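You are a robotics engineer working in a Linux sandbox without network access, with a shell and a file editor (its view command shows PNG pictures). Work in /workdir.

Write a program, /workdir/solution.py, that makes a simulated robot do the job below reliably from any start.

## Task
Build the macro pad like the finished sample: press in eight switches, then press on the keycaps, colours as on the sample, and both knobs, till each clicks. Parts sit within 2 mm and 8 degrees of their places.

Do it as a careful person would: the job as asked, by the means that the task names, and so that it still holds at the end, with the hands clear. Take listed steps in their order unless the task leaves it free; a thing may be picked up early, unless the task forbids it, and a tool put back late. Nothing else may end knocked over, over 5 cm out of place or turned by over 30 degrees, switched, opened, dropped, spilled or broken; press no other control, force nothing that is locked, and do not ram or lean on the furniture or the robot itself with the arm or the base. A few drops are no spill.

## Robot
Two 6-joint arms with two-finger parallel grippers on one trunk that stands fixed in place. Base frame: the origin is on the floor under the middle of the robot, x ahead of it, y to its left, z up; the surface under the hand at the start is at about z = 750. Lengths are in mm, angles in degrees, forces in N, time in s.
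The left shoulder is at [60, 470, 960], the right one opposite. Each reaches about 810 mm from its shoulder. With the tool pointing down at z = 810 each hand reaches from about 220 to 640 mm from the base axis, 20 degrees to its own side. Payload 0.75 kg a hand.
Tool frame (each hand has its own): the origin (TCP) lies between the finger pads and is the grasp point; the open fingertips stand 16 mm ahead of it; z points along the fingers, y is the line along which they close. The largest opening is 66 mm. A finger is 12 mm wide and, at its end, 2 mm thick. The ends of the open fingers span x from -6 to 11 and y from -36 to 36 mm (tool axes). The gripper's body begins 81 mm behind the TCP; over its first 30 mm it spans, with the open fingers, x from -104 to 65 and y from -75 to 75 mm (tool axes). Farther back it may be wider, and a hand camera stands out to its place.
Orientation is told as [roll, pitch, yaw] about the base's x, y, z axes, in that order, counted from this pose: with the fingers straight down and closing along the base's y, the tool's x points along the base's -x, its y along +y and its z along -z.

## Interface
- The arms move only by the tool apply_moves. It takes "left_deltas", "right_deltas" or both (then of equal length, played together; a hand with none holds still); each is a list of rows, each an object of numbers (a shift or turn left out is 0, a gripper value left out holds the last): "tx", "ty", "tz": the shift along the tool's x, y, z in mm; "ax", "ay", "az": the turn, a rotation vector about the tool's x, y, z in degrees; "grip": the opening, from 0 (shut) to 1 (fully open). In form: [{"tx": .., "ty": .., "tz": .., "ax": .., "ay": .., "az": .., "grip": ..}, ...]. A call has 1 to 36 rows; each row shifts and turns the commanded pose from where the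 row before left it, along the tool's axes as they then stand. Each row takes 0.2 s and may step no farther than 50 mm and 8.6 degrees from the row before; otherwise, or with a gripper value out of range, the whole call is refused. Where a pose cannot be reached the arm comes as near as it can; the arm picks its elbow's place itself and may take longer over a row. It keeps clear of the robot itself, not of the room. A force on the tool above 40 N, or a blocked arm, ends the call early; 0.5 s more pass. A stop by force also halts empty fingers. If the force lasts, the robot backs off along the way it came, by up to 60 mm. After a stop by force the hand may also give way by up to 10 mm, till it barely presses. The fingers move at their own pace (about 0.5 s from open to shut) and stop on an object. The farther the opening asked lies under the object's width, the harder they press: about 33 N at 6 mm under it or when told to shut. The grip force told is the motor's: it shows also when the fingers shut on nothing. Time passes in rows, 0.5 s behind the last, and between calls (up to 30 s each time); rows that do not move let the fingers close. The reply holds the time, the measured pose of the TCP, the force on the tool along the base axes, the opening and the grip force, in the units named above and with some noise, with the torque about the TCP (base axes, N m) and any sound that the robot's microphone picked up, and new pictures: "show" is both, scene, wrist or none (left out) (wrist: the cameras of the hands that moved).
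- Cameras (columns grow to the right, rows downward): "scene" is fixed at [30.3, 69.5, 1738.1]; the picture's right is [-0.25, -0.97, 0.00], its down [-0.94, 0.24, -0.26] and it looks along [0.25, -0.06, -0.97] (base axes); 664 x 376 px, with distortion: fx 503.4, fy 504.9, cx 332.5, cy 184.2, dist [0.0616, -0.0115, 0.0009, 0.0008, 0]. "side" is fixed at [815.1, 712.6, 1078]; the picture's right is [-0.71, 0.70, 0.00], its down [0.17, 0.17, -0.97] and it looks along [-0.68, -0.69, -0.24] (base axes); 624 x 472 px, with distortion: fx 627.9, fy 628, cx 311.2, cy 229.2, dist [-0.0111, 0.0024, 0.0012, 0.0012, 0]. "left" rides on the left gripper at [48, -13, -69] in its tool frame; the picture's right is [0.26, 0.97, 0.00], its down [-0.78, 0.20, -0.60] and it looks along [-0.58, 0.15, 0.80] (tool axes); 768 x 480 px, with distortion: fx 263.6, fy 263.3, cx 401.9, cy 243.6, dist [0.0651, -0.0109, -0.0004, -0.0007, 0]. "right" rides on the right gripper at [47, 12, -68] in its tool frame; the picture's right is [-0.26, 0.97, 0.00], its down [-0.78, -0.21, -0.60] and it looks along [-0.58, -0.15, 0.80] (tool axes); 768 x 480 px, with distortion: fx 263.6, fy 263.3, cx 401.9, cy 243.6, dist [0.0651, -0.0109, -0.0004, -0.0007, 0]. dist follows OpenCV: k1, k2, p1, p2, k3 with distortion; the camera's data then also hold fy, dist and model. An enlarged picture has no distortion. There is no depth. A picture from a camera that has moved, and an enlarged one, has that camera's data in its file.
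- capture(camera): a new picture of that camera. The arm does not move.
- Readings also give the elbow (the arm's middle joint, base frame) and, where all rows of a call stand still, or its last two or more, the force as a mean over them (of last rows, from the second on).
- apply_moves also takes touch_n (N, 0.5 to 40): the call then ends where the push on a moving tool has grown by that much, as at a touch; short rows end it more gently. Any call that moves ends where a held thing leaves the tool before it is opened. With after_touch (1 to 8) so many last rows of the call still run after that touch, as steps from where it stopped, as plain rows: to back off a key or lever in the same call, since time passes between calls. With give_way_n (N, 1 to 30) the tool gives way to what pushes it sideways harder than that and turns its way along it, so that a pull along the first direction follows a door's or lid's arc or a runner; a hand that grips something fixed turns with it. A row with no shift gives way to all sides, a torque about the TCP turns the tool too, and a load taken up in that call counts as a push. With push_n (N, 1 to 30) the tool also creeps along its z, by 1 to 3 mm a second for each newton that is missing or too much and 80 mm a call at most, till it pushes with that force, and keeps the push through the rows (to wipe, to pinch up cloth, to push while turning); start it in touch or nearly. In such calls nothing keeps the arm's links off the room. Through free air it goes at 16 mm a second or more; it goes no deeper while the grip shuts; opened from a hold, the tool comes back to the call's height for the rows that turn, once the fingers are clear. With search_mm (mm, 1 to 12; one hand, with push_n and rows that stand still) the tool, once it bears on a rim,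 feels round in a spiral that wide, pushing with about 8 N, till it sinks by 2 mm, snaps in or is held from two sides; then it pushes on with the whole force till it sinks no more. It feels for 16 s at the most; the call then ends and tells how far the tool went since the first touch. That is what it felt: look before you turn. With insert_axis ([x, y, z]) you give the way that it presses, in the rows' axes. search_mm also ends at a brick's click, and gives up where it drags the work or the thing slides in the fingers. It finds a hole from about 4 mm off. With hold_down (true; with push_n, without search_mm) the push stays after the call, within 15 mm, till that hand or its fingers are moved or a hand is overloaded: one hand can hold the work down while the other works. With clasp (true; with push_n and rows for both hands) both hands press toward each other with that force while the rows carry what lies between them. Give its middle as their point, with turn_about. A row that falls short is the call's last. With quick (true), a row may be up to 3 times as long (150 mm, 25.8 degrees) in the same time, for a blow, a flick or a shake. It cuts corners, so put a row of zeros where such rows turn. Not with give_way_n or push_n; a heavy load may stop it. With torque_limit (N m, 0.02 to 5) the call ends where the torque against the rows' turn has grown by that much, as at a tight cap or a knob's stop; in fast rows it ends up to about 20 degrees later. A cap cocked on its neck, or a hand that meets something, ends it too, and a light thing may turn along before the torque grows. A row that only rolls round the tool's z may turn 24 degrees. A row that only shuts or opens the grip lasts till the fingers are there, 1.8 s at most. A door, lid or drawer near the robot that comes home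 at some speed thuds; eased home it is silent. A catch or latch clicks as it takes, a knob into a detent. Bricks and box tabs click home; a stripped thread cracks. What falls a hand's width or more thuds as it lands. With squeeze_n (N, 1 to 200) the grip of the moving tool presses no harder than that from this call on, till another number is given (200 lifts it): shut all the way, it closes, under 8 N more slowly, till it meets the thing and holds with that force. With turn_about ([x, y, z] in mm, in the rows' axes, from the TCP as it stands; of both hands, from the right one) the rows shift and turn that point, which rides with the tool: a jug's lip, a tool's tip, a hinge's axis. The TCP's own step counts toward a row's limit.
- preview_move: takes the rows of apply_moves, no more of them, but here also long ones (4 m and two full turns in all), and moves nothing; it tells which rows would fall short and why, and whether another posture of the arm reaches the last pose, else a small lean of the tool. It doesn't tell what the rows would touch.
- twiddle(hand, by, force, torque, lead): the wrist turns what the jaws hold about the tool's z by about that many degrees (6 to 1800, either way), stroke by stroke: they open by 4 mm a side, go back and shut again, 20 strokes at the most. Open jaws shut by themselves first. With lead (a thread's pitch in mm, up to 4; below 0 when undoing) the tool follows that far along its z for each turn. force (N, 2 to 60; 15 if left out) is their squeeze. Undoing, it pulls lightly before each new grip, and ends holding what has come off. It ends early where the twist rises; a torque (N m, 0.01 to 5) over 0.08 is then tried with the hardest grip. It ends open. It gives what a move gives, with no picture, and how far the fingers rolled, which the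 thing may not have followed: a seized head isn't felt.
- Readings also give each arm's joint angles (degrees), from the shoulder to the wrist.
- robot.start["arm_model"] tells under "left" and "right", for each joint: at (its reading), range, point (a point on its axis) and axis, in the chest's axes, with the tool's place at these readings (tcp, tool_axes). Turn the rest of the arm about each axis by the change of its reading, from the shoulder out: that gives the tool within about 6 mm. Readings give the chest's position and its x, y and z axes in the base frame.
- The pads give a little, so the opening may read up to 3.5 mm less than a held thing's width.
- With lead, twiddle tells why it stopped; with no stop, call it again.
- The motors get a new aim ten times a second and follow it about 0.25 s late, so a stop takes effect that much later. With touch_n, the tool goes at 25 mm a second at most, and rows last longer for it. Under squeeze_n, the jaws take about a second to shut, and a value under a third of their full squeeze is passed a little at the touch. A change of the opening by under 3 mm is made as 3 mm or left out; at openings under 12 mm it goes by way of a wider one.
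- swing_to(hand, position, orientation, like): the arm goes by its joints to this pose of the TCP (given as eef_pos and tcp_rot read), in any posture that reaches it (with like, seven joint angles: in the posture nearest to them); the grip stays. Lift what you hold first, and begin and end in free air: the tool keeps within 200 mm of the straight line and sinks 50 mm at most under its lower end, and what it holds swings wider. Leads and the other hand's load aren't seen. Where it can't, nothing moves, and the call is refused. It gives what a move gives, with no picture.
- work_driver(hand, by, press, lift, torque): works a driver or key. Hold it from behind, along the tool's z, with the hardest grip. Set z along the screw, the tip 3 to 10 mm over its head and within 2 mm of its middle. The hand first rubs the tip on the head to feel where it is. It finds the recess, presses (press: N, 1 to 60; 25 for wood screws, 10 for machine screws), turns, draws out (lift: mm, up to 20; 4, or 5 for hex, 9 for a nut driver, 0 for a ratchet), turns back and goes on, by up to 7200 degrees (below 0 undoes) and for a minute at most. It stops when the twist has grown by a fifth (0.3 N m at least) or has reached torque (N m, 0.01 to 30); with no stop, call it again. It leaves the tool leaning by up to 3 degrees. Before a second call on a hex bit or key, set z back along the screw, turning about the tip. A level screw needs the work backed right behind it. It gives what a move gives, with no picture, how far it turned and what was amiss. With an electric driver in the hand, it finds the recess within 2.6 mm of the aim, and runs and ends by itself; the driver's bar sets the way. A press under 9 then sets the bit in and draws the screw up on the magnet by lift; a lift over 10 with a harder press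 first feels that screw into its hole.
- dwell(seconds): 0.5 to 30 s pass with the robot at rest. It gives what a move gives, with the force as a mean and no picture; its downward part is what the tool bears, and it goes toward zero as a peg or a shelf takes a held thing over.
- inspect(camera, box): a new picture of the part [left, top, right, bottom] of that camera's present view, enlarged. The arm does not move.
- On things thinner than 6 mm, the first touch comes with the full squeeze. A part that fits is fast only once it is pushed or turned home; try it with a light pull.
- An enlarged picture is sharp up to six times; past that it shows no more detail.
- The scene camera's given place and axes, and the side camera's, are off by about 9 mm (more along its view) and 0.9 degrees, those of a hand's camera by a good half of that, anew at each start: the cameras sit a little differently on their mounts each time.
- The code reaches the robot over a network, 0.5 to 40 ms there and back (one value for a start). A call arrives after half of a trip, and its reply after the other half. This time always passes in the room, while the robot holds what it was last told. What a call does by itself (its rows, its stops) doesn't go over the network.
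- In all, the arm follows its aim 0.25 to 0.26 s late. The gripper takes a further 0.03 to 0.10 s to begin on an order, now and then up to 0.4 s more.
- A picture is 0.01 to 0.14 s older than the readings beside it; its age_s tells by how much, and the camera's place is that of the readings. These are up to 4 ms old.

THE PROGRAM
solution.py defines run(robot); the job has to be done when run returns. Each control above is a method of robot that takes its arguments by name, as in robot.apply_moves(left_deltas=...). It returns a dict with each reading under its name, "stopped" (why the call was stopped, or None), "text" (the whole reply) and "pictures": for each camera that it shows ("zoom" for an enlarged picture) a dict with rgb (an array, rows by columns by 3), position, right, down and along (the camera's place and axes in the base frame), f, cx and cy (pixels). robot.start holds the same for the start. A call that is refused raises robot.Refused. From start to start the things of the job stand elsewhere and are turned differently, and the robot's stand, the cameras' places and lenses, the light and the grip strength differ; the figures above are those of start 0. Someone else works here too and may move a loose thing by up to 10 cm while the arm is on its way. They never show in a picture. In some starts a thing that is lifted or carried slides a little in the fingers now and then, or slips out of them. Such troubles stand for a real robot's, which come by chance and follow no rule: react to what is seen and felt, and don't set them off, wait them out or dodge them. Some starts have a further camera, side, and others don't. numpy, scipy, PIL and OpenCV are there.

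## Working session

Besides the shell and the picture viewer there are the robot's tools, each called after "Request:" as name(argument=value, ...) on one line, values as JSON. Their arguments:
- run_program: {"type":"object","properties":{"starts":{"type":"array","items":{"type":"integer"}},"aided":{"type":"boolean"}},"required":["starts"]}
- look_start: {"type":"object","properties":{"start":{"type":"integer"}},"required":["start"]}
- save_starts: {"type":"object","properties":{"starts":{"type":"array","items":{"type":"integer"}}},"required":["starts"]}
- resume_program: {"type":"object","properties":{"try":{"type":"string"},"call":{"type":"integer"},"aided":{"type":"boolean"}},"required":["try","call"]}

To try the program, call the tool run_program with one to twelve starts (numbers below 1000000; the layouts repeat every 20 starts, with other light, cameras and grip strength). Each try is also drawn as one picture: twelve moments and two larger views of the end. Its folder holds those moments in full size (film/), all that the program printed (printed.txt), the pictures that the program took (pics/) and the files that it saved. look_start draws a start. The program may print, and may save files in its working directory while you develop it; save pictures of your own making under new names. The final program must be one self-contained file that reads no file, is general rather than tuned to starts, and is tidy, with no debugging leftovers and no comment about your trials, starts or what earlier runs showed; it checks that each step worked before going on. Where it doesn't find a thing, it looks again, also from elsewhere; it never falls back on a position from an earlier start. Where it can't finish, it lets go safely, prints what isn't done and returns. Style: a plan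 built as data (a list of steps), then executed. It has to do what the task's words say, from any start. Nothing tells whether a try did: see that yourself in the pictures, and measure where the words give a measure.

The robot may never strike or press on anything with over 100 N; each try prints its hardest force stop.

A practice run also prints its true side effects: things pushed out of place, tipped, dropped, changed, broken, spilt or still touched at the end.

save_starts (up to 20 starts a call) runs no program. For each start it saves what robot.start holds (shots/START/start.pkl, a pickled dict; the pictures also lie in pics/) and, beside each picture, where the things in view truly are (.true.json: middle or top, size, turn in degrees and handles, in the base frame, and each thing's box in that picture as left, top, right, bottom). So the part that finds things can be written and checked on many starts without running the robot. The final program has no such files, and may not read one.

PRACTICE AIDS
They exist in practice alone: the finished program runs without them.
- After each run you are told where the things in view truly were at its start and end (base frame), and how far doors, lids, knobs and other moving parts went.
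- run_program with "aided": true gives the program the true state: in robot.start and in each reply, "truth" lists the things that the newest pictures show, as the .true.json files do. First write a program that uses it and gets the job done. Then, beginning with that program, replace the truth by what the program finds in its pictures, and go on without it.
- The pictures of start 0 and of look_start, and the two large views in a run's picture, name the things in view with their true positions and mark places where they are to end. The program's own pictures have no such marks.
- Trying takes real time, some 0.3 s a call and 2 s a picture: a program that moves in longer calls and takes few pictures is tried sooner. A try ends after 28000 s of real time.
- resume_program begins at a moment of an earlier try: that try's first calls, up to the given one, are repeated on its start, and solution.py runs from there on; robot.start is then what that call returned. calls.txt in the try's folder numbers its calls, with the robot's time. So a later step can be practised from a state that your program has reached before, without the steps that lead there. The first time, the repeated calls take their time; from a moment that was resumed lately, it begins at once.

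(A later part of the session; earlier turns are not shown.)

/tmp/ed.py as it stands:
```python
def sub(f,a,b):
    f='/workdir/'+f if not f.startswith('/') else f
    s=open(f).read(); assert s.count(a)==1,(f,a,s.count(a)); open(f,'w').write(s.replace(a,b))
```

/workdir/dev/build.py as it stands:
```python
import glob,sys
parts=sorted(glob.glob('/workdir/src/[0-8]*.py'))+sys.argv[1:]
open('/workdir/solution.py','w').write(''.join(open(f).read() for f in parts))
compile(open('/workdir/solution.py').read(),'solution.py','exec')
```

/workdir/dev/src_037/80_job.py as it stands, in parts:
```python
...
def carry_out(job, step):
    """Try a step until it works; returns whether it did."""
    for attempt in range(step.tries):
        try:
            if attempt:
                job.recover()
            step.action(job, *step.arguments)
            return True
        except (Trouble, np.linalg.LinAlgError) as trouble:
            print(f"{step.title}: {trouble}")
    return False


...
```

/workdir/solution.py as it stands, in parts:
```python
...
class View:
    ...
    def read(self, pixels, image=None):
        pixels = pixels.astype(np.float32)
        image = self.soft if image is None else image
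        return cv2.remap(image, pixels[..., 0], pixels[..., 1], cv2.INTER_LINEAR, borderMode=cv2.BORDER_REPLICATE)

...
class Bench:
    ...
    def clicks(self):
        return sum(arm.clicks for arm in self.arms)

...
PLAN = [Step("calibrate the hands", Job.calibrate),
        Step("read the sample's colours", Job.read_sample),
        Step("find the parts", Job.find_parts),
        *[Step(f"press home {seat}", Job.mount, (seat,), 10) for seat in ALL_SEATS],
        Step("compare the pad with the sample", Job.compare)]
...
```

```bash
cd /workdir; for s in 96 98 101; do echo "=== $s"; grep -B22 -A3 -m1 "doesn't sit" runs/038_start$s/log.txt | cut -c1-170; done; for s in 104 110 112 97 99; do echo "== $s"; grep -B7 -m1 "too deep" runs/038_start$s/log.txt | cut -c1-190; done
```

```text
=== 96
PICK switch [547.3 339.4 753.3] yaw -2 tilt 0 by left lean 0 yaw -92 strain 0.0 t 111.9 call 119
  snap 17 confirm switch 0.70 v1.00 [548.  339.3 750.1] yaw -2 tilt 0 moved [ 0.7 -0.1 -3.1  0.3  0.  -0.2] t 116.8
  snap 18 straddle switch 0.62 v1.00 [548.2 339.7 750.5] yaw -2 tilt 0 moved [0.2 0.4 0.4 0.4 0.  0. ] t 118.9
     lined miss [-0.59 -0.27] h 4.8 tries 0.0 stretch 507 tilt 0 lag [[0.1, -0.3, -0.0], [-0.0, 0.0, 0.4]]
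     sank -2.06 in 3
  snap 19 straddle switch 0.69 v1.00 [548.2 339.2 750.7] yaw -2 tilt 0 moved [-0.  -0.4  0.2  0.3  0.2 -0.1] t 122.8
   resync left 124.1 go
     lined miss [0.73 0.89] h 2.2 tries 1.0 stretch 506 tilt 0 lag [[0.1, 0.5, -0.0], [-0.0, 0.1, 0.1]]
     sank 0.36 in 2
  snap 20 straddle switch 0.64 v1.00 [548.  339.2 750.7] yaw -2 tilt 0 moved [-0.2  0.  -0.   0.3  0.1  0.1] t 129.6
   held 14.6 [-1.6  0.  -0.1] t 130.7
INSERT switch 1 t 130.7
  snap 21 see_load switch 0.62 v0.82 [417.3 198.7 798.2] yaw -86 tilt 0 moved [ 0.2  0.2 -0.5  0.2  0.1  0. ] t 133.2
  snap 22 case 0.53 v0.48 [447.6 155.7 767.8] yaw -86 tilt 1 moved [ 0.28 -0.74 -0.23  0.47  0.26 -0.08] sd [0.07 0.09 0.12 0.15 0.22 0.07]
     lined miss [-0.06 -0.05] h 3.5 tries 3.1 stretch 450 tilt 1 lag [[0.1, 0.5, -0.0], [-0.1, 0.1, -0.0]]
     F0 at -0.13 -0.31 3.10 f [-4.5  3.5  2.8] op 14.6
     F3 at -0.23 -0.21 3.00 f [-3.4  1.8  7.7] op 14.6
     F6 at -0.12 -0.11 2.91 f [0.2 0.1 9. ] op 14.6
  snap 23 see_load switch 0.64 v0.82 [417.2 199.1 767.1] yaw -87 tilt 1 moved [-0.3  0.3  0.9  0.1  0.1 -0.2] t 143.2
PRESS switch 1 t 146.6
  snap 24 case 0.46 v0.59 [447.7 155.5 767.1] yaw -87 tilt 2 moved [ 0.13 -0.15 -0.77 -1.85 -1.86 -0.47] sd [0.07 0.09 0.13 0.18 0.26 0.09]
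  snap 25 check_seated switch 0.68 v1.00 [417.5 198.9 764.3] yaw -86 tilt 1 moved [-0.7  0.1  2.5  2.1  1.7  0.9] t 146.6
press home switch 1: the part doesn't sit in switch 1
RECOVER t 146.6 call 152 [(array([419., 198., 818.]), 20.5), (array([ 270., -471., 1005.]), 66.1)]
  snap 26 LOST PAD 
FOUND PAD [447.3 156.4 768. ] yaw -86 tilt 0
=== 98
     F6 at 0.79 -0.07 17.35 f [-1.4  1.3  6.9] op 0.0
     F9 at 0.81 0.03 17.16 f [ 0.2 -1.3 11. ] op 0.0
   !! 304.5 ['heard: snap'] None [369. 152. 796.]
     F12 at 0.41 -0.10 15.96 f [ 0.2 -0.4 15.6] op 0.0
PICK switch [350.  507.5 756.6] yaw 60 tilt 0 by left lean 0 yaw 60 strain 0.0 t 306.0 call 290
  snap 56 confirm switch 0.62 v1.00 [351.  506.5 750.4] yaw 60 tilt 0 moved [ 1.  -1.1 -6.1 -0.1 -0.2 -0.1] t 310.0
  snap 57 straddle switch 0.51 v1.00 [350.7 506.6 750.5] yaw 60 tilt 0 moved [-0.3  0.1  0.  -0.2 -0.3 -0.1] t 311.8
     lined miss [-0.92  0.94] h 2.3 tries 2.0 stretch 293 tilt 0 lag [[0.1, 0.3, 0.2], [0.1, -0.3, 0.3]]
     sank 0.46 in 2
  snap 58 straddle switch 0.50 v1.00 [351.  506.5 750.8] yaw 60 tilt 0 moved [ 0.3 -0.1  0.4 -0.3 -0.1  0.2] t 318.4
   held 14.4 [ 0.8 -0.  -0.1] t 319.6
INSERT switch 5 t 319.6
  snap 59 see_load switch 0.57 v0.88 [422.3 207.  794.4] yaw 88 tilt 1 moved [ 0.4 -0.5 -0.1 -0.  -0.1 -0.1] t 322.7
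  snap 60 case 0.53 v0.44 [395.4 159.9 768.8] yaw -92 tilt 1 moved [-0.18 -1.14  0.88  0.61 -1.34 -0.4 ] sd [0.11 0.1  0.29 0.29 0.25 0.12]
     lined miss [ 0.54 -0.28] h 2.3 tries 4.1 stretch 448 tilt 1 lag [[0.1, 0.3, 0.2], [-0.1, -0.1, 0.6]]
     F0 at 0.45 0.84 3.88 f [-3.6  3.2  6.3] op 14.4
     F3 at 0.45 0.91 3.88 f [-6.6  5.2  8.4] op 14.4
     F6 at 0.45 0.91 3.79 f [-4.2  2.8 11.3] op 14.4
  snap 61 see_load switch 0.52 v0.89 [425.2 203.4 768.2] yaw 87 tilt 1 moved [ 0.2  0.1 -0.1 -0.1 -0.1 -0.6] t 334.4
PRESS switch 5 t 337.9
  snap 62 case 0.58 v0.41 [395.3 160.2 768.3] yaw -92 tilt 1 moved [-0.16  0.34 -0.46 -0.15  0.21  0.07] sd [0.13 0.1  0.31 0.3  0.23 0.14]
  snap 63 check_seated switch 0.60 v1.00 [426.2 204.5 766.5] yaw -94 tilt 21 moved [  2.4   0.3   1.2  -0.7 -20.5  -1.6] t 337.9
press home switch 5: the part doesn't sit in switch 5
RECOVER t 337.9 call 318 [(array([427., 205., 818.]), 20.5), (array([ 268., -469., 1005.]), 65.7)]
  snap 64 LOST PAD 
FOUND PAD [396.6 161.1 768. ] yaw -92 tilt 0
=== 101
     F3 at 1.73 0.53 18.44 f [-3.3  3.5  4.9] op 0.5
     F6 at 1.62 0.40 17.33 f [ 3.8 -2.5  9.2] op 0.5
   !! 282.6 ['heard: snap'] None [485.  36. 796.]
     F9 at 1.50 0.10 16.23 f [-6.   5.5 10.9] op 0.5
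PICK switch [615.8 235.5 752.5] yaw 4 tilt 0 by left lean 15 yaw -176 strain 12.1 t 284.2 call 263
  snap 53 confirm switch 0.62 v1.00 [616.  234.5 749.4] yaw 4 tilt 0 moved [ 0.3 -1.  -3.2  0.1 -0.1  0.1] t 293.9
  snap 54 straddle switch 0.57 v1.00 [616.  234.  750.3] yaw 4 tilt 0 moved [-0.  -0.5  1.   0.1  0.1 -0.1] t 295.9
     lined miss [-1.11 -0.01] h 3.6 tries 0.0 stretch 550 tilt 15 lag [[-0.0, 0.9, -0.2], [-0.0, 0.3, 0.0]]
     sank 0.24 in 2
  snap 55 straddle switch 0.57 v1.00 [616.1 234.3 750.5] yaw 4 tilt 0 moved [0.1 0.2 0.2 0.2 0.1 0.1] t 298.9
   held 14.6 [ 0.5  0.  -0.1] t 300.1
INSERT switch 5 t 300.1
  snap 56 see_load switch 0.47 v0.82 [540.   86.9 797.9] yaw 87 tilt 1 moved [-0.5 -0.5 -0.2 -0.3 -0.1 -1. ] t 309.5
  snap 57 case 0.63 v0.48 [512.1  44.7 768.4] yaw -92 tilt 1 moved [-0.11  0.28  0.19 -0.02 -0.93  0.15] sd [0.1  0.1  0.31 0.28 0.34 0.12]
     lined miss [ 0.41 -0.28] h 3.6 tries 0.0 stretch 576 tilt 15 lag [[-0.0, 0.9, -0.2], [0.0, 0.4, -0.3]]
     F0 at 0.47 0.33 3.81 f [-2.8  3.   1.6] op 14.4
     F3 at 0.37 0.33 3.41 f [-7.3  6.4  5.9] op 14.4
     F6 at -0.26 -0.48 2.21 f [-8.7  5.2  8. ] op 14.4
  snap 58 see_load switch 0.50 v0.82 [539.9  89.1 766.1] yaw 89 tilt 0 moved [ 0.1 -0.1  0.5  0.1 -0.2  0.1] t 314.5
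PRESS switch 5 t 318.2
  snap 59 case 0.54 v0.65 [512.   45.1 766.2] yaw -92 tilt 1 moved [-0.05  0.46 -2.15  0.64  1.33  0.05] sd [0.07 0.11 0.18 0.18 0.17 0.08]
  snap 60 check_seated switch 0.60 v1.00 [540.9  88.9 765.2] yaw -91 tilt 0 moved [ 0.6 -0.3  2.5 -0.  -0.4  0.2] t 323.0
press home switch 5: the part doesn't sit in switch 5
RECOVER t 323.0 call 288 [(array([539.,  90., 815.]), 20.4), (array([ 270., -470., 1005.]), 66.0)]
  snap 61 LOST PAD 
   resync left 325.1 travel
== 104
     lined miss [0.6  0.95] h 3.5 tries 1.0 stretch 492 tilt 0 lag [[0.1, -0.1, 0.3], [0.0, -0.1, 0.4]]
     sank -0.30 in 3
  snap 27 straddle switch 0.73 v1.00 [310.8  56.4 749.2] yaw -11 tilt 0 moved [-0.3  0.4 -0.5 -0.   0.1 -0. ] t 148.2
   held 14.4 [-0.  -0.1 -1.9] t 149.4
INSERT switch 2 t 149.4
  snap 28 see_load switch 0.67 v0.86 [386.1 179.3 797.8] yaw -85 tilt 0 moved [-0.3 -0.8  0.6 -0.1  0.1  0.3] t 152.9
  snap 29 case 0.71 v0.50 [414.  154.4 768.3] yaw -86 tilt 0 moved [-0.25  0.09  0.27  0.04  0.07 -0.03] sd [0.07 0.05 0.12 0.12 0.2  0.06]
press home switch 2: the part sits too deep in the fingers
== 110
     lined miss [ 0.75 -1.02] h 3.9 tries 3.0 stretch 537 tilt 0 lag [[0.1, 0.5, 0.2], [0.0, -0.1, 0.0]]
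     sank -0.63 in 2
  snap 32 straddle switch 0.59 v1.00 [276.5  15.3 749.9] yaw 46 tilt 0 moved [ 0.1 -0.6 -0.4 -0.2  0.3  0.2] t 164.1
   held 14.5 [-1.7  0.1 -1.4] t 165.2
INSERT switch 2 t 165.2
  snap 33 see_load switch 0.64 v0.86 [359.6 -20.9 797.2] yaw 9 tilt 0 moved [ 0.1 -0.   0.9  0.   0.1 -0. ] t 167.8
  snap 34 case 0.67 v0.65 [379.5  11.3 768.1] yaw 10 tilt 0 moved [-0.11 -0.12 -0.04 -0.31  0.17  0.07] sd [0.06 0.05 0.11 0.17 0.14 0.06]
press home switch 2: the part sits too deep in the fingers
== 112
  snap 42 confirm switch 0.73 v1.00 [482.6 227.8 750.3] yaw 54 tilt 0 moved [ 0.9 -0.  -2.1 -0.1  0.1 -0. ] t 233.9
  snap 43 straddle switch 0.72 v1.00 [482.7 228.  750.5] yaw 54 tilt 0 moved [0.1 0.2 0.2 0.1 0.2 0. ] t 235.8
     lined miss [-0.44  0.61] h 2.7 tries 0.0 stretch 483 tilt 0 lag [[-0.0, 0.4, 0.0], [-0.0, 0.0, 0.4]]
     sank 0.49 in 4
  snap 44 straddle switch 0.71 v1.00 [482.9 228.2 750.6] yaw 54 tilt 0 moved [ 0.1  0.2  0.1  0.   0.1 -0. ] t 240.3
   held 14.4 [ 0.2 -0.1 -2.1] t 241.4
INSERT switch 4 t 241.4
press home switch 4: the part sits too deep in the fingers
== 97
     lined miss [0.25 0.72] h 3.9 tries 0.0 stretch 543 tilt 0 lag [[0.1, 0.7, -0.3], [0.1, 0.3, -0.3]]
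     sank 0.29 in 2
  snap 40 straddle switch 0.73 v1.00 [345.2  14.6 748.9] yaw -7 tilt 0 moved [-1.   0.8 -0.5  0.   0.1  0. ] t 199.7
   held 14.6 [-1.2 -0.1 -1.6] t 200.9
INSERT switch 3 t 200.9
  snap 41 see_load switch 0.63 v0.87 [463.4  86.4 798.8] yaw -90 tilt 1 moved [ 1.1 -1.4  0.7  0.1 -0.  -0.1] t 204.8
  snap 42 case 0.74 v0.50 [489.5  79.  767.7] yaw -90 tilt 0 moved [-0.15  0.04 -0.76 -0.03  0.08  0.01] sd [0.08 0.05 0.13 0.17 0.22 0.09]
press home switch 3: the part sits too deep in the fingers
== 99
  snap 42 confirm switch 0.79 v1.00 [541.6 307.9 749.5] yaw -0 tilt 0 moved [ 0.3 -0.2 -4.  -0.1  0.  -0.2] t 241.6
  snap 43 straddle switch 0.74 v1.00 [541.5 307.9 749.5] yaw -0 tilt 0 moved [-0.   0.1  0.  -0.1  0.   0.2] t 243.7
     lined miss [-0.92  0.4 ] h 2.7 tries 0.0 stretch 515 tilt 0 lag [[-0.0, 0.8, -0.1], [0.0, 0.2, 0.2]]
     sank -0.51 in 4
  snap 44 straddle switch 0.75 v1.00 [541.3 308.  749.3] yaw -0 tilt 0 moved [-0.2  0.1 -0.3 -0.1  0.1 -0.2] t 248.1
   held 14.6 [-2.7 -0.  -2.3] t 249.3
INSERT switch 4 t 249.3
press home switch 4: the part sits too deep in the fingers
```

```bash
cd /workdir; cat > /tmp/e.py <<'EOF'
from ed import sub
sub('src/80_job.py', "except (Trouble, np.linalg.LinAlgError) as trouble:", "except (Trouble, ValueError, cv2.error) as trouble:  # a fit to a poor picture may fail numerically")
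EOF
cat dev/ed.py; PYTHONPATH=dev python3 /tmp/e.py; python3 dev/build.py; diff solution.py dev/final_037.py; awk 'length>120' solution.py; python3 -c "import numpy as np; print(issubclass(np.linalg.LinAlgError, ValueError))"; grep -n "open(\|imread\|pickle\|truth\|imwrite" solution.py; grep -n -i "#.*\(start [0-9]\|run \|trial\|earlier\|practice\)" solution.py
```

```text
def sub(f,a,b):
    f='/workdir/'+f if not f.startswith('/') else f
    s=open(f).read(); assert s.count(a)==1,(f,a,s.count(a)); open(f,'w').write(s.replace(a,b))
2157c2157
<         except (Trouble, ValueError, cv2.error) as trouble:  # a fit to a poor picture may fail numerically
---
>         except (Trouble, np.linalg.LinAlgError) as trouble:
True
1647:    def is_open(self, point, floor):
1666:                      if (thorough or merit > 0.12) and self.is_open(point, floor)
```

```bash
cd /workdir; python3 - <<'EOF'
import ast,re,collections
s=open('solution.py').read(); t=ast.parse(s)
words=collections.Counter(re.findall(r'[A-Za-z_]\w*',s))
names=set()
for n in ast.walk(t):
    if isinstance(n,(ast.FunctionDef,ast.ClassDef)): names.add(n.name)
    if isinstance(n,ast.Name) and isinstance(n.ctx,ast.Store): names.add(n.id)
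    if isinstance(n,ast.Attribute) and isinstance(n.ctx,ast.Store): names.add(n.attr)
    if isinstance(n,ast.alias): names.add(n.asname or n.name)
print('used once:',[n for n in names if words[n]<2])
for f in ast.walk(t):
    if isinstance(f,ast.FunctionDef):
        loads={n.id for n in ast.walk(f) if isinstance(n,ast.Name) and isinstance(n.ctx,ast.Load)}
        un=[a.arg for a in f.args.args if a.arg not in loads and a.arg!='self']+[n.id for n in ast.walk(f) if isinstance(n,ast.Name) and isinstance(n.ctx,ast.Store) and n.id not in loads and n.id!='_']
        if un: print(f.name,un)
EOF
head -12 solution.py
```

```text
used once: ['__str__', '__post_init__']
import contextlib
import itertools
from dataclasses import dataclass, field

import cv2
import numpy as np
from scipy.spatial import ConvexHull
from scipy.spatial.transform import Rotation


class Trouble(Exception):
    """Something didn't go as planned."""
```

```bash
cd /workdir; python3 - <<'EOF'
f='src/10_base.py'; s=open(f).read()
doc='''"""Builds the macro pad like the sample: eight switches, then the caps and both knobs, each pressed till it clicks.

All is found by fitting the things' shapes to the hand cameras' pictures. The steps are listed in PLAN, at the end.
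"""
'''
if not s.startswith('"""'): open(f,'w').write(doc+s)
EOF
python3 dev/build.py; head -8 solution.py; awk 'length>120' solution.py; python3 -c "import solution; print([s.title for s in solution.PLAN])"; rm -rf __pycache__; cp solution.py dev/final_039.py; md5sum solution.py
```

```text
"""Builds the macro pad like the sample: eight switches, then the caps and both knobs, each pressed till it clicks.

All is found by fitting the things' shapes to the hand cameras' pictures. The steps are listed in PLAN, at the end.
"""
import contextlib
import itertools
from dataclasses import dataclass, field

['calibrate the hands', "read the sample's colours", 'find the parts', 'press home switch 1', 'press home switch 2', 'press home switch 3', 'press home switch 4', 'press home switch 5', 'press home switch 6', 'press home switch 7', 'press home switch 8', 'press home cap 1', 'press home cap 2', 'press home cap 3', 'press home cap 4', 'press home cap 5', 'press home cap 6', 'press home cap 7', 'press home cap 8', 'press home knob 1', 'press home knob 2', 'compare the pad with the sample']
6356cbe2de03449d597d71f29d4f72ae  solution.py
```

Request:
run_program(starts=[203,315,421,530,646,757,864,972,1089,1198])

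```text
start 203: the program ran to its end; ended at 1023 s after 833 calls; force stops 0; side effects: none; picture: runs/039_start203/film.png
truly, at the start (base frame, mm): macro pad case middle [501.0, 86.0, 765.0], turned -90.0 degrees; key switch middle [335.0, 307.0, 758.0], turned 154.0 degrees; red blank keycap middle [410.0, 102.0, 755.0], turned -34.0 degrees; key switch middle [407.0, 211.0, 758.0], turned 156.0 degrees; white blank keycap middle [338.0, 32.0, 755.0], turned -14.0 degrees; key switch middle [489.0, -8.0, 758.0], turned 93.0 degrees; teal blank keycap middle [338.0, -192.0, 760.0], turned -178.0 degrees; key switch middle [359.0, -131.0, 763.0], turned 68.0 degrees; yellow blank keycap middle [395.0, 262.0, 755.0], turned 142.0 degrees; key switch middle [396.0, 52.0, 758.0], turned 72.0 degrees; teal blank keycap middle [385.0, -238.0, 760.0], turned 55.0 degrees; key switch middle [520.0, 367.0, 758.0], turned 3.0 degrees; yellow blank keycap middle [444.0, -196.0, 755.0], turned 72.0 degrees; key switch middle [354.0, 249.0, 758.0], turned 102.0 degrees; white blank keycap middle [410.0, -32.0, 755.0], turned 95.0 degrees; key switch middle [658.0, 198.0, 758.0], turned -30.0 degrees
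truly, at the end (base frame, mm): macro pad case middle [498.0, 90.0, 765.0], turned -93.0 degrees; key switch middle [471.0, 79.0, 771.0], turned -93.0 degrees; red blank keycap middle [471.0, 79.0, 779.0], turned -2.0 degrees; key switch middle [473.0, 117.0, 771.0], turned 177.0 degrees; white blank keycap middle [472.0, 98.0, 779.0], turned -3.0 degrees; key switch middle [526.0, 95.0, 771.0], turned 87.0 degrees; teal blank keycap middle [526.0, 95.0, 779.0], turned -93.0 degrees; key switch middle [527.0, 114.0, 771.0], turned -3.0 degrees; yellow blank keycap middle [473.0, 117.0, 779.0], turned 176.0 degrees; key switch middle [474.0, 136.0, 771.0], turned -4.0 degrees; teal blank keycap middle [474.0, 136.0, 779.0], turned 87.0 degrees; key switch middle [528.0, 133.0, 771.0], turned -3.0 degrees; yellow blank keycap middle [525.0, 76.0, 779.0], turned 87.0 degrees; key switch middle [472.0, 98.0, 771.0], turned 176.0 degrees; white blank keycap middle [527.0, 114.0, 779.0], turned 87.0 degrees; key switch middle [525.0, 76.0, 771.0], turned -93.0 degrees
press home switch 4: the part sits too deep in the fingers
The macro pad is built.

start 315: the program ran to its end; ended at 1175 s after 979 calls; force stops 0; side effects: none; picture: runs/039_start315/film.png
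truly, at the start (base frame, mm): macro pad case middle [516.0, 142.0, 765.0], turned -99.0 degrees; key switch middle [545.0, 322.0, 758.0], turned -177.0 degrees; red blank keycap middle [430.0, 48.0, 755.0], turned 99.0 degrees; key switch middle [699.0, 213.0, 758.0], turned 159.0 degrees; white blank keycap middle [414.0, 126.0, 755.0], turned 70.0 degrees; key switch middle [363.0, 125.0, 758.0], turned 23.0 degrees; teal blank keycap middle [381.0, 70.0, 755.0], turned -98.0 degrees; key switch middle [384.0, 290.0, 758.0], turned 30.0 degrees; yellow blank keycap middle [467.0, -189.0, 755.0], turned 30.0 degrees; key switch middle [480.0, 461.0, 758.0], turned -120.0 degrees; teal blank keycap middle [415.0, -204.0, 755.0], turned -122.0 degrees; key switch middle [337.0, 163.0, 758.0], turned 18.0 degrees; yellow blank keycap middle [374.0, -133.0, 760.0], turned 167.0 degrees; key switch middle [343.0, 299.0, 758.0], turned -111.0 degrees; white blank keycap middle [352.0, 205.0, 755.0], turned -88.0 degrees; key switch middle [650.0, 312.0, 758.0], turned -18.0 degrees
truly, at the end (base frame, mm): macro pad case middle [513.0, 144.0, 765.0], turned -96.0 degrees; key switch middle [487.0, 154.0, 771.0], turned -96.0 degrees; red blank keycap middle [544.0, 186.0, 779.0], turned -6.0 degrees; key switch middle [538.0, 129.0, 771.0], turned 84.0 degrees; white blank keycap middle [487.0, 154.0, 779.0], turned 86.0 degrees; key switch middle [491.0, 192.0, 771.0], turned 85.0 degrees; teal blank keycap middle [491.0, 192.0, 779.0], turned -95.0 degrees; key switch middle [485.0, 135.0, 771.0], turned 84.0 degrees; yellow blank keycap middle [489.0, 173.0, 779.0], turned -5.0 degrees; key switch middle [542.0, 167.0, 771.0], turned -6.0 degrees; teal blank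 keycap middle [540.0, 148.0, 779.0], turned -6.0 degrees; key switch middle [489.0, 173.0, 771.0], turned 84.0 degrees; yellow blank keycap middle [538.0, 129.0, 779.0], turned -6.0 degrees; key switch middle [544.0, 186.0, 771.0], turned -6.0 degrees; white blank keycap middle [542.0, 167.0, 779.0], turned -7.0 degrees; key switch middle [540.0, 148.0, 771.0], turned -96.0 degrees
press home switch 8: the part sits too deep in the fingers
press home switch 8: the part sits too deep in the fingers
The macro pad is built.

start 421: the program ran to its end; ended at 1256 s after 988 calls; force stops 0; side effects: none; picture: runs/039_start421/film.png
truly, at the start (base frame, mm): macro pad case middle [505.0, 42.0, 765.0], turned -92.0 degrees; key switch middle [609.0, 232.0, 758.0], turned -176.0 degrees; red blank keycap middle [468.0, -247.0, 755.0], turned -120.0 degrees; key switch middle [596.0, -29.0, 758.0], turned -116.0 degrees; white blank keycap middle [474.0, -292.0, 755.0], turned 139.0 degrees; key switch middle [422.0, 10.0, 758.0], turned -102.0 degrees; teal blank keycap middle [420.0, -297.0, 755.0], turned 58.0 degrees; key switch middle [332.0, 64.0, 758.0], turned -79.0 degrees; yellow blank keycap middle [414.0, 69.0, 755.0], turned -178.0 degrees; key switch middle [604.0, 112.0, 758.0], turned -44.0 degrees; teal blank keycap middle [395.0, -191.0, 760.0], turned 143.0 degrees; key switch middle [375.0, -83.0, 763.0], turned 36.0 degrees; yellow blank keycap middle [376.0, 156.0, 755.0], turned 47.0 degrees; key switch middle [484.0, 322.0, 758.0], turned 123.0 degrees; white blank keycap middle [385.0, 7.0, 755.0], turned 132.0 degrees; key switch middle [345.0, 105.0, 758.0], turned 170.0 degrees
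truly, at the end (base frame, mm): macro pad case middle [503.0, 47.0, 765.0], turned -93.0 degrees; key switch middle [533.0, 91.0, 771.0], turned 88.0 degrees; red blank keycap middle [476.0, 36.0, 779.0], turned 177.0 degrees; key switch middle [530.0, 34.0, 771.0], turned 177.0 degrees; white blank keycap middle [532.0, 72.0, 779.0], turned 176.0 degrees; key switch middle [476.0, 36.0, 771.0], turned 178.0 degrees; teal blank keycap middle [531.0, 53.0, 779.0], turned -5.0 degrees; key switch middle [478.0, 74.0, 771.0], turned -3.0 degrees; yellow blank keycap middle [530.0, 34.0, 779.0], turned 177.0 degrees; key switch middle [532.0, 72.0, 771.0], turned -93.0 degrees; teal blank keycap middle [479.0, 93.0, 779.0], turned 87.0 degrees; key switch middle [531.0, 53.0, 771.0], turned 177.0 degrees; yellow blank keycap middle [478.0, 74.0, 779.0], turned -93.0 degrees; key switch middle [477.0, 55.0, 771.0], turned 177.0 degrees; white blank keycap middle [477.0, 55.0, 779.0], turned 88.0 degrees; key switch middle [479.0, 93.0, 771.0], turned -3.0 degrees
press home switch 4: the part doesn't sit in switch 4
press home switch 6: the part sits too deep in the fingers
The macro pad is built.

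start 530: the program ran to its end; ended at 825 s after 729 calls; force stops 0; side effects: none; picture: runs/039_start530/film.png
truly, at the start (base frame, mm): macro pad case middle [379.0, 10.0, 765.0], turned 10.0 degrees; key switch middle [536.0, 117.0, 758.0], turned 157.0 degrees; red blank keycap middle [352.0, -236.0, 755.0], turned -4.0 degrees; key switch middle [230.0, 20.0, 758.0], turned 46.0 degrees; white blank keycap middle [303.0, -305.0, 755.0], turned 166.0 degrees; key switch middle [295.0, -88.0, 763.0], turned -137.0 degrees; teal blank keycap middle [346.0, -291.0, 755.0], turned 16.0 degrees; key switch middle [475.0, 192.0, 758.0], turned 108.0 degrees; yellow blank keycap middle [245.0, -200.0, 760.0], turned 112.0 degrees; key switch middle [296.0, 208.0, 758.0], turned 81.0 degrees; teal blank keycap middle [240.0, -43.0, 755.0], turned -26.0 degrees; key switch middle [471.0, 131.0, 758.0], turned -37.0 degrees; yellow blank keycap middle [287.0, -256.0, 760.0], turned 171.0 degrees; key switch middle [276.0, 14.0, 758.0], turned 46.0 degrees; white blank keycap middle [249.0, 88.0, 755.0], turned 130.0 degrees; key switch middle [316.0, 105.0, 758.0], turned -167.0 degrees
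truly, at the end (base frame, mm): macro pad case middle [377.0, 11.0, 765.0], turned 10.0 degrees; key switch middle [365.0, 36.0, 771.0], turned -170.0 degrees; red blank keycap middle [393.0, -14.0, 779.0], turned -81.0 degrees; key switch middle [393.0, -14.0, 771.0], turned 10.0 degrees; white blank keycap middle [374.0, -17.0, 779.0], turned 99.0 degrees; key switch middle [384.0, 40.0, 771.0], turned -81.0 degrees; teal blank keycap middle [337.0, -23.0, 779.0], turned 100.0 degrees; key switch middle [328.0, 30.0, 771.0], turned 100.0 degrees; yellow blank keycap middle [384.0, 40.0, 779.0], turned -81.0 degrees; key switch middle [346.0, 33.0, 771.0], turned 100.0 degrees; teal blank keycap middle [365.0, 36.0, 779.0], turned 11.0 degrees; key switch middle [374.0, -17.0, 771.0], turned 100.0 degrees; yellow blank keycap middle [356.0, -20.0, 779.0], turned -170.0 degrees; key switch middle [337.0, -23.0, 771.0], turned 10.0 degrees; white blank keycap middle [346.0, 33.0, 779.0], turned 101.0 degrees; key switch middle [356.0, -20.0, 771.0], turned 10.0 degrees
press home switch 1: the part sits too deep in the fingers
press home switch 4: the switch isn't where it was seen
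press home switch 7: the part doesn't sit in switch 7
press home switch 7: a part has dropped into switch 7
The macro pad is built.

start 646: the program ran to its end; ended at 4566 s after 3893 calls; force stops 0; side effects: none; picture: runs/039_start646/film.png
truly, at the start (base frame, mm): macro pad case middle [391.0, 165.0, 765.0], turned -172.0 degrees; key switch middle [321.0, 353.0, 758.0], turned 98.0 degrees; red blank keycap middle [360.0, -19.0, 760.0], turned 34.0 degrees; key switch middle [298.0, 298.0, 758.0], turned -22.0 degrees; white blank keycap middle [360.0, 71.0, 760.0], turned 149.0 degrees; key switch middle [597.0, 379.0, 758.0], turned -141.0 degrees; teal blank keycap middle [423.0, -120.0, 755.0], turned -127.0 degrees; key switch middle [330.0, 455.0, 758.0], turned 61.0 degrees; yellow blank keycap middle [504.0, 216.0, 755.0], turned 122.0 degrees; key switch middle [388.0, 561.0, 758.0], turned 162.0 degrees; teal blank keycap middle [329.0, -148.0, 755.0], turned -61.0 degrees; key switch middle [512.0, 135.0, 758.0], turned -80.0 degrees; yellow blank keycap middle [322.0, -82.0, 760.0], turned 116.0 degrees; key switch middle [482.0, 277.0, 758.0], turned -135.0 degrees; white blank keycap middle [328.0, 254.0, 755.0], turned -175.0 degrees; key switch middle [418.0, 259.0, 758.0], turned -35.0 degrees
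truly, at the end (base frame, mm): macro pad case middle [391.0, 166.0, 765.0], turned -172.0 degrees; key switch middle [413.0, 196.0, 771.0], turned 98.0 degrees; red blank keycap middle [440.0, 146.0, 779.0], turned 10.0 degrees; key switch middle [394.0, 194.0, 771.0], turned 8.0 degrees; white blank keycap middle [445.0, 26.0, 773.0], turned -91.0 degrees; key switch middle [421.0, 143.0, 771.0], turned -172.0 degrees; teal blank keycap middle [432.0, 199.0, 779.0], turned -82.0 degrees; key switch middle [376.0, 191.0, 771.0], turned 8.0 degrees; yellow blank keycap middle [413.0, 196.0, 779.0], turned 99.0 degrees; key switch middle [440.0, 146.0, 771.0], turned -172.0 degrees; teal blank keycap middle [329.0, -148.0, 755.0], turned -61.0 degrees; key switch middle [402.0, 140.0, 771.0], turned 8.0 degrees; yellow blank keycap middle [321.0, -83.0, 760.0], turned 116.0 degrees; key switch middle [383.0, 137.0, 771.0], turned -172.0 degrees; white blank keycap middle [394.0, 194.0, 779.0], turned -171.0 degrees; key switch middle [432.0, 199.0, 771.0], turned -82.0 degrees
press home switch 2: the part sits too deep in the fingers
press home switch 7: the switch isn't where it was seen
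press home cap 6: the left hand was stopped in row 10 (left hand): the held thing left the tool; the commanded pose is now the measured one
press home cap 6: no part was found for cap 6
press home cap 6: the cap isn't where it was seen
press home cap 6: the cap isn't where it was seen
press home cap 6: no part was found for cap 6
press home cap 6: no part was found for cap 6
press home cap 6: no part was found for cap 6
press home cap 6: no part was found for cap 6
press home cap 6: the cap isn't where it was seen
press home cap 6: no part was found for cap 6
Not done: press home cap 6; press home cap 7; press home cap 8; press home knob 1; press home knob 2; compare the pad with the sample

start 757: the program ran to its end; ended at 1080 s after 856 calls; force stops 0; side effects: none; picture: runs/039_start757/film.png
truly, at the start (base frame, mm): macro pad case middle [495.0, 80.0, 765.0], turned -90.0 degrees; key switch middle [579.0, 317.0, 758.0], turned -129.0 degrees; red blank keycap middle [363.0, -262.0, 755.0], turned -49.0 degrees; key switch middle [332.0, 285.0, 758.0], turned -38.0 degrees; white blank keycap middle [409.0, -268.0, 755.0], turned -9.0 degrees; key switch middle [567.0, 86.0, 758.0], turned -173.0 degrees; teal blank keycap middle [416.0, 46.0, 755.0], turned 54.0 degrees; key switch middle [402.0, 263.0, 758.0], turned 12.0 degrees; yellow blank keycap middle [411.0, 104.0, 755.0], turned 36.0 degrees; key switch middle [387.0, 359.0, 758.0], turned 23.0 degrees; teal blank keycap middle [347.0, 48.0, 755.0], turned -169.0 degrees; key switch middle [376.0, 192.0, 758.0], turned -102.0 degrees; yellow blank keycap middle [348.0, -128.0, 760.0], turned 41.0 degrees; key switch middle [352.0, 13.0, 758.0], turned -7.0 degrees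; white blank keycap middle [341.0, 89.0, 755.0], turned 180.0 degrees; key switch middle [509.0, 410.0, 758.0], turned -24.0 degrees
truly, at the end (base frame, mm): macro pad case middle [492.0, 83.0, 765.0], turned -91.0 degrees; key switch middle [519.0, 89.0, 771.0], turned 89.0 degrees; red blank keycap middle [465.0, 71.0, 779.0], turned 180.0 degrees; key switch middle [519.0, 108.0, 771.0], turned -1.0 degrees; white blank keycap middle [519.0, 108.0, 779.0], turned -1.0 degrees; key switch middle [519.0, 70.0, 771.0], turned 88.0 degrees; teal blank keycap middle [519.0, 89.0, 779.0], turned 89.0 degrees; key switch middle [465.0, 71.0, 771.0], turned -1.0 degrees; yellow blank keycap middle [465.0, 109.0, 779.0], turned 0.0 degrees; key switch middle [520.0, 127.0, 771.0], turned -92.0 degrees; teal blank keycap middle [466.0, 128.0, 779.0], turned -90.0 degrees; key switch middle [465.0, 109.0, 771.0], turned 179.0 degrees; yellow blank keycap middle [519.0, 70.0, 779.0], turned 90.0 degrees; key switch middle [466.0, 128.0, 771.0], turned -91.0 degrees; white blank keycap middle [465.0, 90.0, 779.0], turned -90.0 degrees; key switch middle [465.0, 90.0, 771.0], turned -2.0 degrees
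The macro pad is built.

start 864: the program ran to its end; ended at 1075 s after 866 calls; force stops 0; side effects: none; picture: runs/039_start864/film.png
truly, at the start (base frame, mm): macro pad case middle [418.0, 154.0, 765.0], turned -86.0 degrees; key switch middle [313.0, 189.0, 758.0], turned 178.0 degrees; red blank keycap middle [243.0, -159.0, 759.0], turned 149.0 degrees; key switch middle [314.0, 55.0, 758.0], turned -101.0 degrees; white blank keycap middle [296.0, -202.0, 755.0], turned 169.0 degrees; key switch middle [474.0, 276.0, 758.0], turned -140.0 degrees; teal blank keycap middle [245.0, -221.0, 755.0], turned -13.0 degrees; key switch middle [500.0, 57.0, 758.0], turned 175.0 degrees; yellow blank keycap middle [259.0, 221.0, 755.0], turned -79.0 degrees; key switch middle [227.0, 430.0, 758.0], turned 32.0 degrees; teal blank keycap middle [373.0, -138.0, 755.0], turned -101.0 degrees; key switch middle [220.0, 113.0, 758.0], turned -151.0 degrees; yellow blank keycap middle [310.0, 145.0, 755.0], turned -24.0 degrees; key switch middle [350.0, 427.0, 758.0], turned -123.0 degrees; white blank keycap middle [356.0, -181.0, 755.0], turned 130.0 degrees; key switch middle [238.0, 184.0, 758.0], turned 19.0 degrees
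truly, at the end (base frame, mm): macro pad case middle [417.0, 157.0, 765.0], turned -85.0 degrees; key switch middle [389.0, 162.0, 771.0], turned -176.0 degrees; red blank keycap middle [440.0, 204.0, 779.0], turned -175.0 degrees; key switch middle [386.0, 200.0, 771.0], turned -86.0 degrees; white blank keycap middle [442.0, 185.0, 779.0], turned 5.0 degrees; key switch middle [388.0, 181.0, 771.0], turned -86.0 degrees; teal blank keycap middle [443.0, 166.0, 779.0], turned 4.0 degrees; key switch middle [443.0, 166.0, 771.0], turned 94.0 degrees; yellow blank keycap middle [388.0, 181.0, 779.0], turned 6.0 degrees; key switch middle [442.0, 185.0, 771.0], turned 94.0 degrees; teal blank keycap middle [386.0, 200.0, 779.0], turned 5.0 degrees; key switch middle [445.0, 147.0, 771.0], turned -85.0 degrees; yellow blank keycap middle [445.0, 147.0, 779.0], turned 4.0 degrees; key switch middle [391.0, 143.0, 771.0], turned -86.0 degrees; white blank keycap middle [389.0, 162.0, 779.0], turned -85.0 degrees; key switch middle [440.0, 204.0, 771.0], turned 95.0 degrees
The macro pad is built.

start 972: the program ran to its end; ended at 940 s after 793 calls; force stops 0; side effects: none; picture: runs/039_start972/film.png
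truly, at the start (base frame, mm): macro pad case middle [318.0, 114.0, 765.0], turned 40.0 degrees; key switch middle [293.0, 242.0, 758.0], turned -72.0 degrees; red blank keycap middle [424.0, 157.0, 755.0], turned -173.0 degrees; key switch middle [290.0, 345.0, 758.0], turned 13.0 degrees; white blank keycap middle [253.0, -125.0, 760.0], turned -132.0 degrees; key switch middle [447.0, 101.0, 758.0], turned 117.0 degrees; teal blank keycap middle [289.0, -80.0, 760.0], turned -13.0 degrees; key switch middle [539.0, 224.0, 758.0], turned -119.0 degrees; yellow blank keycap middle [426.0, 60.0, 755.0], turned -159.0 degrees; key switch middle [473.0, 232.0, 758.0], turned 54.0 degrees; teal blank keycap middle [339.0, -202.0, 755.0], turned 115.0 degrees; key switch middle [264.0, 409.0, 758.0], turned 70.0 degrees; yellow blank keycap middle [226.0, -221.0, 755.0], turned 79.0 degrees; key switch middle [409.0, 219.0, 758.0], turned 73.0 degrees; white blank keycap middle [331.0, -87.0, 759.0], turned -87.0 degrees; key switch middle [307.0, 417.0, 758.0], turned -140.0 degrees
truly, at the end (base frame, mm): macro pad case middle [314.0, 116.0, 765.0], turned 40.0 degrees; key switch middle [292.0, 132.0, 771.0], turned -50.0 degrees; red blank keycap middle [341.0, 103.0, 779.0], turned -139.0 degrees; key switch middle [306.0, 144.0, 771.0], turned 40.0 degrees; white blank keycap middle [326.0, 91.0, 779.0], turned 130.0 degrees; key switch middle [297.0, 66.0, 771.0], turned 130.0 degrees; teal blank keycap middle [297.0, 66.0, 779.0], turned -140.0 degrees; key switch middle [312.0, 79.0, 771.0], turned -140.0 degrees; yellow blank keycap middle [306.0, 144.0, 779.0], turned 129.0 degrees; key switch middle [326.0, 91.0, 771.0], turned 40.0 degrees; teal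 blank keycap middle [292.0, 132.0, 779.0], turned 130.0 degrees; key switch middle [277.0, 120.0, 771.0], turned 40.0 degrees; yellow blank keycap middle [312.0, 79.0, 779.0], turned -51.0 degrees; key switch middle [341.0, 103.0, 771.0], turned 40.0 degrees; white blank keycap middle [277.0, 120.0, 779.0], turned -139.0 degrees; key switch middle [263.0, 108.0, 771.0], turned -140.0 degrees
press home cap 2: the cap isn't where it was seen
The macro pad is built.

start 1089: the program ran to its end; ended at 925 s after 781 calls; force stops 0; side effects: none; picture: runs/039_start1089/film.png
truly, at the start (base frame, mm): macro pad case middle [430.0, 76.0, 765.0], turned 89.0 degrees; key switch middle [521.0, 121.0, 758.0], turned 150.0 degrees; red blank keycap middle [411.0, -245.0, 755.0], turned 178.0 degrees; key switch middle [371.0, -14.0, 758.0], turned 143.0 degrees; white blank keycap middle [363.0, -256.0, 755.0], turned -91.0 degrees; key switch middle [345.0, 140.0, 758.0], turned 118.0 degrees; teal blank keycap middle [306.0, 44.0, 755.0], turned 160.0 degrees; key switch middle [352.0, 43.0, 758.0], turned 118.0 degrees; yellow blank keycap middle [291.0, 117.0, 755.0], turned -5.0 degrees; key switch middle [395.0, 415.0, 758.0], turned -104.0 degrees; teal blank keycap middle [342.0, -217.0, 760.0], turned -11.0 degrees; key switch middle [342.0, 191.0, 758.0], turned 94.0 degrees; yellow blank keycap middle [332.0, 101.0, 755.0], turned 20.0 degrees; key switch middle [667.0, 303.0, 758.0], turned -73.0 degrees; white blank keycap middle [301.0, -4.0, 755.0], turned -1.0 degrees; key switch middle [542.0, 238.0, 758.0], turned 124.0 degrees
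truly, at the end (base frame, mm): macro pad case middle [427.0, 78.0, 765.0], turned 90.0 degrees; key switch middle [400.0, 52.0, 771.0], turned 90.0 degrees; red blank keycap middle [400.0, 33.0, 779.0], turned -90.0 degrees; key switch middle [400.0, 71.0, 771.0], turned 90.0 degrees; white blank keycap middle [400.0, 52.0, 779.0], turned 90.0 degrees; key switch middle [454.0, 71.0, 771.0], turned 0.0 degrees; teal blank keycap middle [454.0, 33.0, 779.0], turned 179.0 degrees; key switch middle [454.0, 33.0, 771.0], turned 1.0 degrees; yellow blank keycap middle [400.0, 90.0, 779.0], turned -90.0 degrees; key switch middle [400.0, 33.0, 771.0], turned 180.0 degrees; teal blank keycap middle [400.0, 71.0, 779.0], turned -180.0 degrees; key switch middle [454.0, 52.0, 771.0], turned 0.0 degrees; yellow blank keycap middle [454.0, 52.0, 779.0], turned -90.0 degrees; key switch middle [400.0, 90.0, 771.0], turned 0.0 degrees; white blank keycap middle [454.0, 71.0, 779.0], turned -91.0 degrees; key switch middle [454.0, 90.0, 771.0], turned -180.0 degrees
press home switch 6: the part sits too deep in the fingers
The macro pad is built.

start 1198: the program ran to its end; ended at 958 s after 802 calls; force stops 0; side effects: none; picture: runs/039_start1198/film.png
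truly, at the start (base frame, mm): macro pad case middle [396.0, 164.0, 765.0], turned -92.0 degrees; key switch middle [412.0, 437.0, 758.0], turned -137.0 degrees; red blank keycap middle [239.0, -197.0, 755.0], turned 123.0 degrees; key switch middle [497.0, 38.0, 758.0], turned 146.0 degrees; white blank keycap middle [307.0, -93.0, 760.0], turned 93.0 degrees; key switch middle [263.0, 233.0, 758.0], turned -176.0 degrees; teal blank keycap middle [349.0, -207.0, 755.0], turned -27.0 degrees; key switch middle [248.0, 397.0, 758.0], turned 170.0 degrees; yellow blank keycap middle [274.0, -46.0, 760.0], turned -54.0 degrees; key switch middle [557.0, 328.0, 758.0], turned -124.0 degrees; teal blank keycap middle [300.0, 65.0, 755.0], turned 39.0 degrees; key switch middle [226.0, 61.0, 758.0], turned -137.0 degrees; yellow blank keycap middle [380.0, -155.0, 755.0], turned 60.0 degrees; key switch middle [461.0, 327.0, 758.0], turned 92.0 degrees; white blank keycap middle [338.0, -148.0, 758.0], turned -110.0 degrees; key switch middle [350.0, 510.0, 758.0], turned 60.0 degrees
truly, at the end (base frame, mm): macro pad case middle [391.0, 168.0, 765.0], turned -92.0 degrees; key switch middle [365.0, 195.0, 771.0], turned -92.0 degrees; red blank keycap middle [420.0, 212.0, 779.0], turned 179.0 degrees; key switch middle [418.0, 174.0, 771.0], turned 88.0 degrees; white blank keycap middle [364.0, 176.0, 779.0], turned 89.0 degrees; key switch middle [364.0, 157.0, 771.0], turned -92.0 degrees; teal blank keycap middle [418.0, 174.0, 779.0], turned 87.0 degrees; key switch middle [419.0, 193.0, 771.0], turned 178.0 degrees; yellow blank keycap middle [365.0, 195.0, 779.0], turned -2.0 degrees; key switch middle [366.0, 214.0, 771.0], turned -92.0 degrees; teal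 blank keycap middle [366.0, 214.0, 779.0], turned 88.0 degrees; key switch middle [417.0, 155.0, 771.0], turned -92.0 degrees; yellow blank keycap middle [417.0, 155.0, 779.0], turned 88.0 degrees; key switch middle [364.0, 176.0, 771.0], turned 178.0 degrees; white blank keycap middle [419.0, 193.0, 779.0], turned -93.0 degrees; key switch middle [420.0, 212.0, 771.0], turned 88.0 degrees
The macro pad is built.
```

```bash
cd /workdir; ls runs/039_start646/pics | wc -l; wc -l runs/039_start646/calls.txt; ls runs/039_start646/film; awk '$2>640 && $2<790' runs/039_start646/calls.txt | awk '{printf "%s:%s:%s ",$1,$2,substr($4,1,3)}'; grep -n -i "stop" runs/039_start646/calls.txt | head
```

```text
5630
3893 runs/039_start646/calls.txt
00_0s.png
01_94s.png
02_196s.png
03_466s.png
04_788s.png
05_1078s.png
06_1632s.png
07_2112s.png
08_2598s.png
09_3194s.png
10_3730s.png
11_4566s.png
590:640.9:app 591:642.6:app 592:644.3:app 593:646.0:app 594:647.7:app 595:649.4:app 596:651.1:app 597:652.2:app 598:653.2:app 599:654.1:app 600:655.0:app 601:655.9:app 602:656.6:app 603:657.8:app 604:659.3:app 605:666.6:app 606:666.7:ins 607:668.5:app 608:668.5:ins 609:669.8:app 610:670.7:app 611:671.4:app 612:672.1:app 613:672.1:ins 614:673.2:app 615:675.3:app 616:675.3:ins 617:675.5:ins 618:677.2:app 619:678.9:app 620:680.6:app 621:681.8:app 622:682.7:app 623:683.6:app 624:684.5:app 625:685.4:app 626:686.1:app 627:687.0:app 628:688.5:app 629:691.0:app 630:691.0:ins 631:692.8:app 632:692.8:ins 633:694.1:app 634:695.8:app 635:696.7:app 636:697.4:app 637:698.1:app 638:698.1:ins 639:699.2:app 640:700.9:app 641:700.9:ins 642:701.1:ins 643:702.0:swi 644:703.6:app 645:705.3:app 646:707.0:app 647:708.1:app 648:709.0:app 649:709.9:app 650:710.8:app 651:711.5:app 652:712.7:app 653:714.2:app 654:717.3:app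 655:720.8:app 656:720.8:ins 657:726.0:app 658:726.0:ins 659:727.9:app 660:727.9:ins 661:729.1:app 662:730.9:app 663:731.8:app 664:732.5:app 665:733.2:app 666:733.9:app 667:733.9:ins 668:735.2:app 669:736.3:app 670:738.0:app 671:738.9:app 672:739.6:app 673:739.6:ins 674:740.7:app 675:748.0:app 676:749.5:app 677:750.8:app 678:751.5:app 679:752.5:app 680:754.0:app 681:759.5:app 682:764.0:app 683:764.0:ins 684:765.7:app 685:765.8:ins 686:767.0:app 687:768.8:app 688:770.5:app 689:772.2:app 690:773.2:app 691:773.2:ins 692:774.2:app 693:777.0:app 694:777.0:ins 695:777.1:ins 696:778.9:app 697:780.6:app 698:782.3:app 699:784.0:app 700:785.7:app 701:786.8:app 702:787.8:app 703:788.6:app 704:789.6:app 
```

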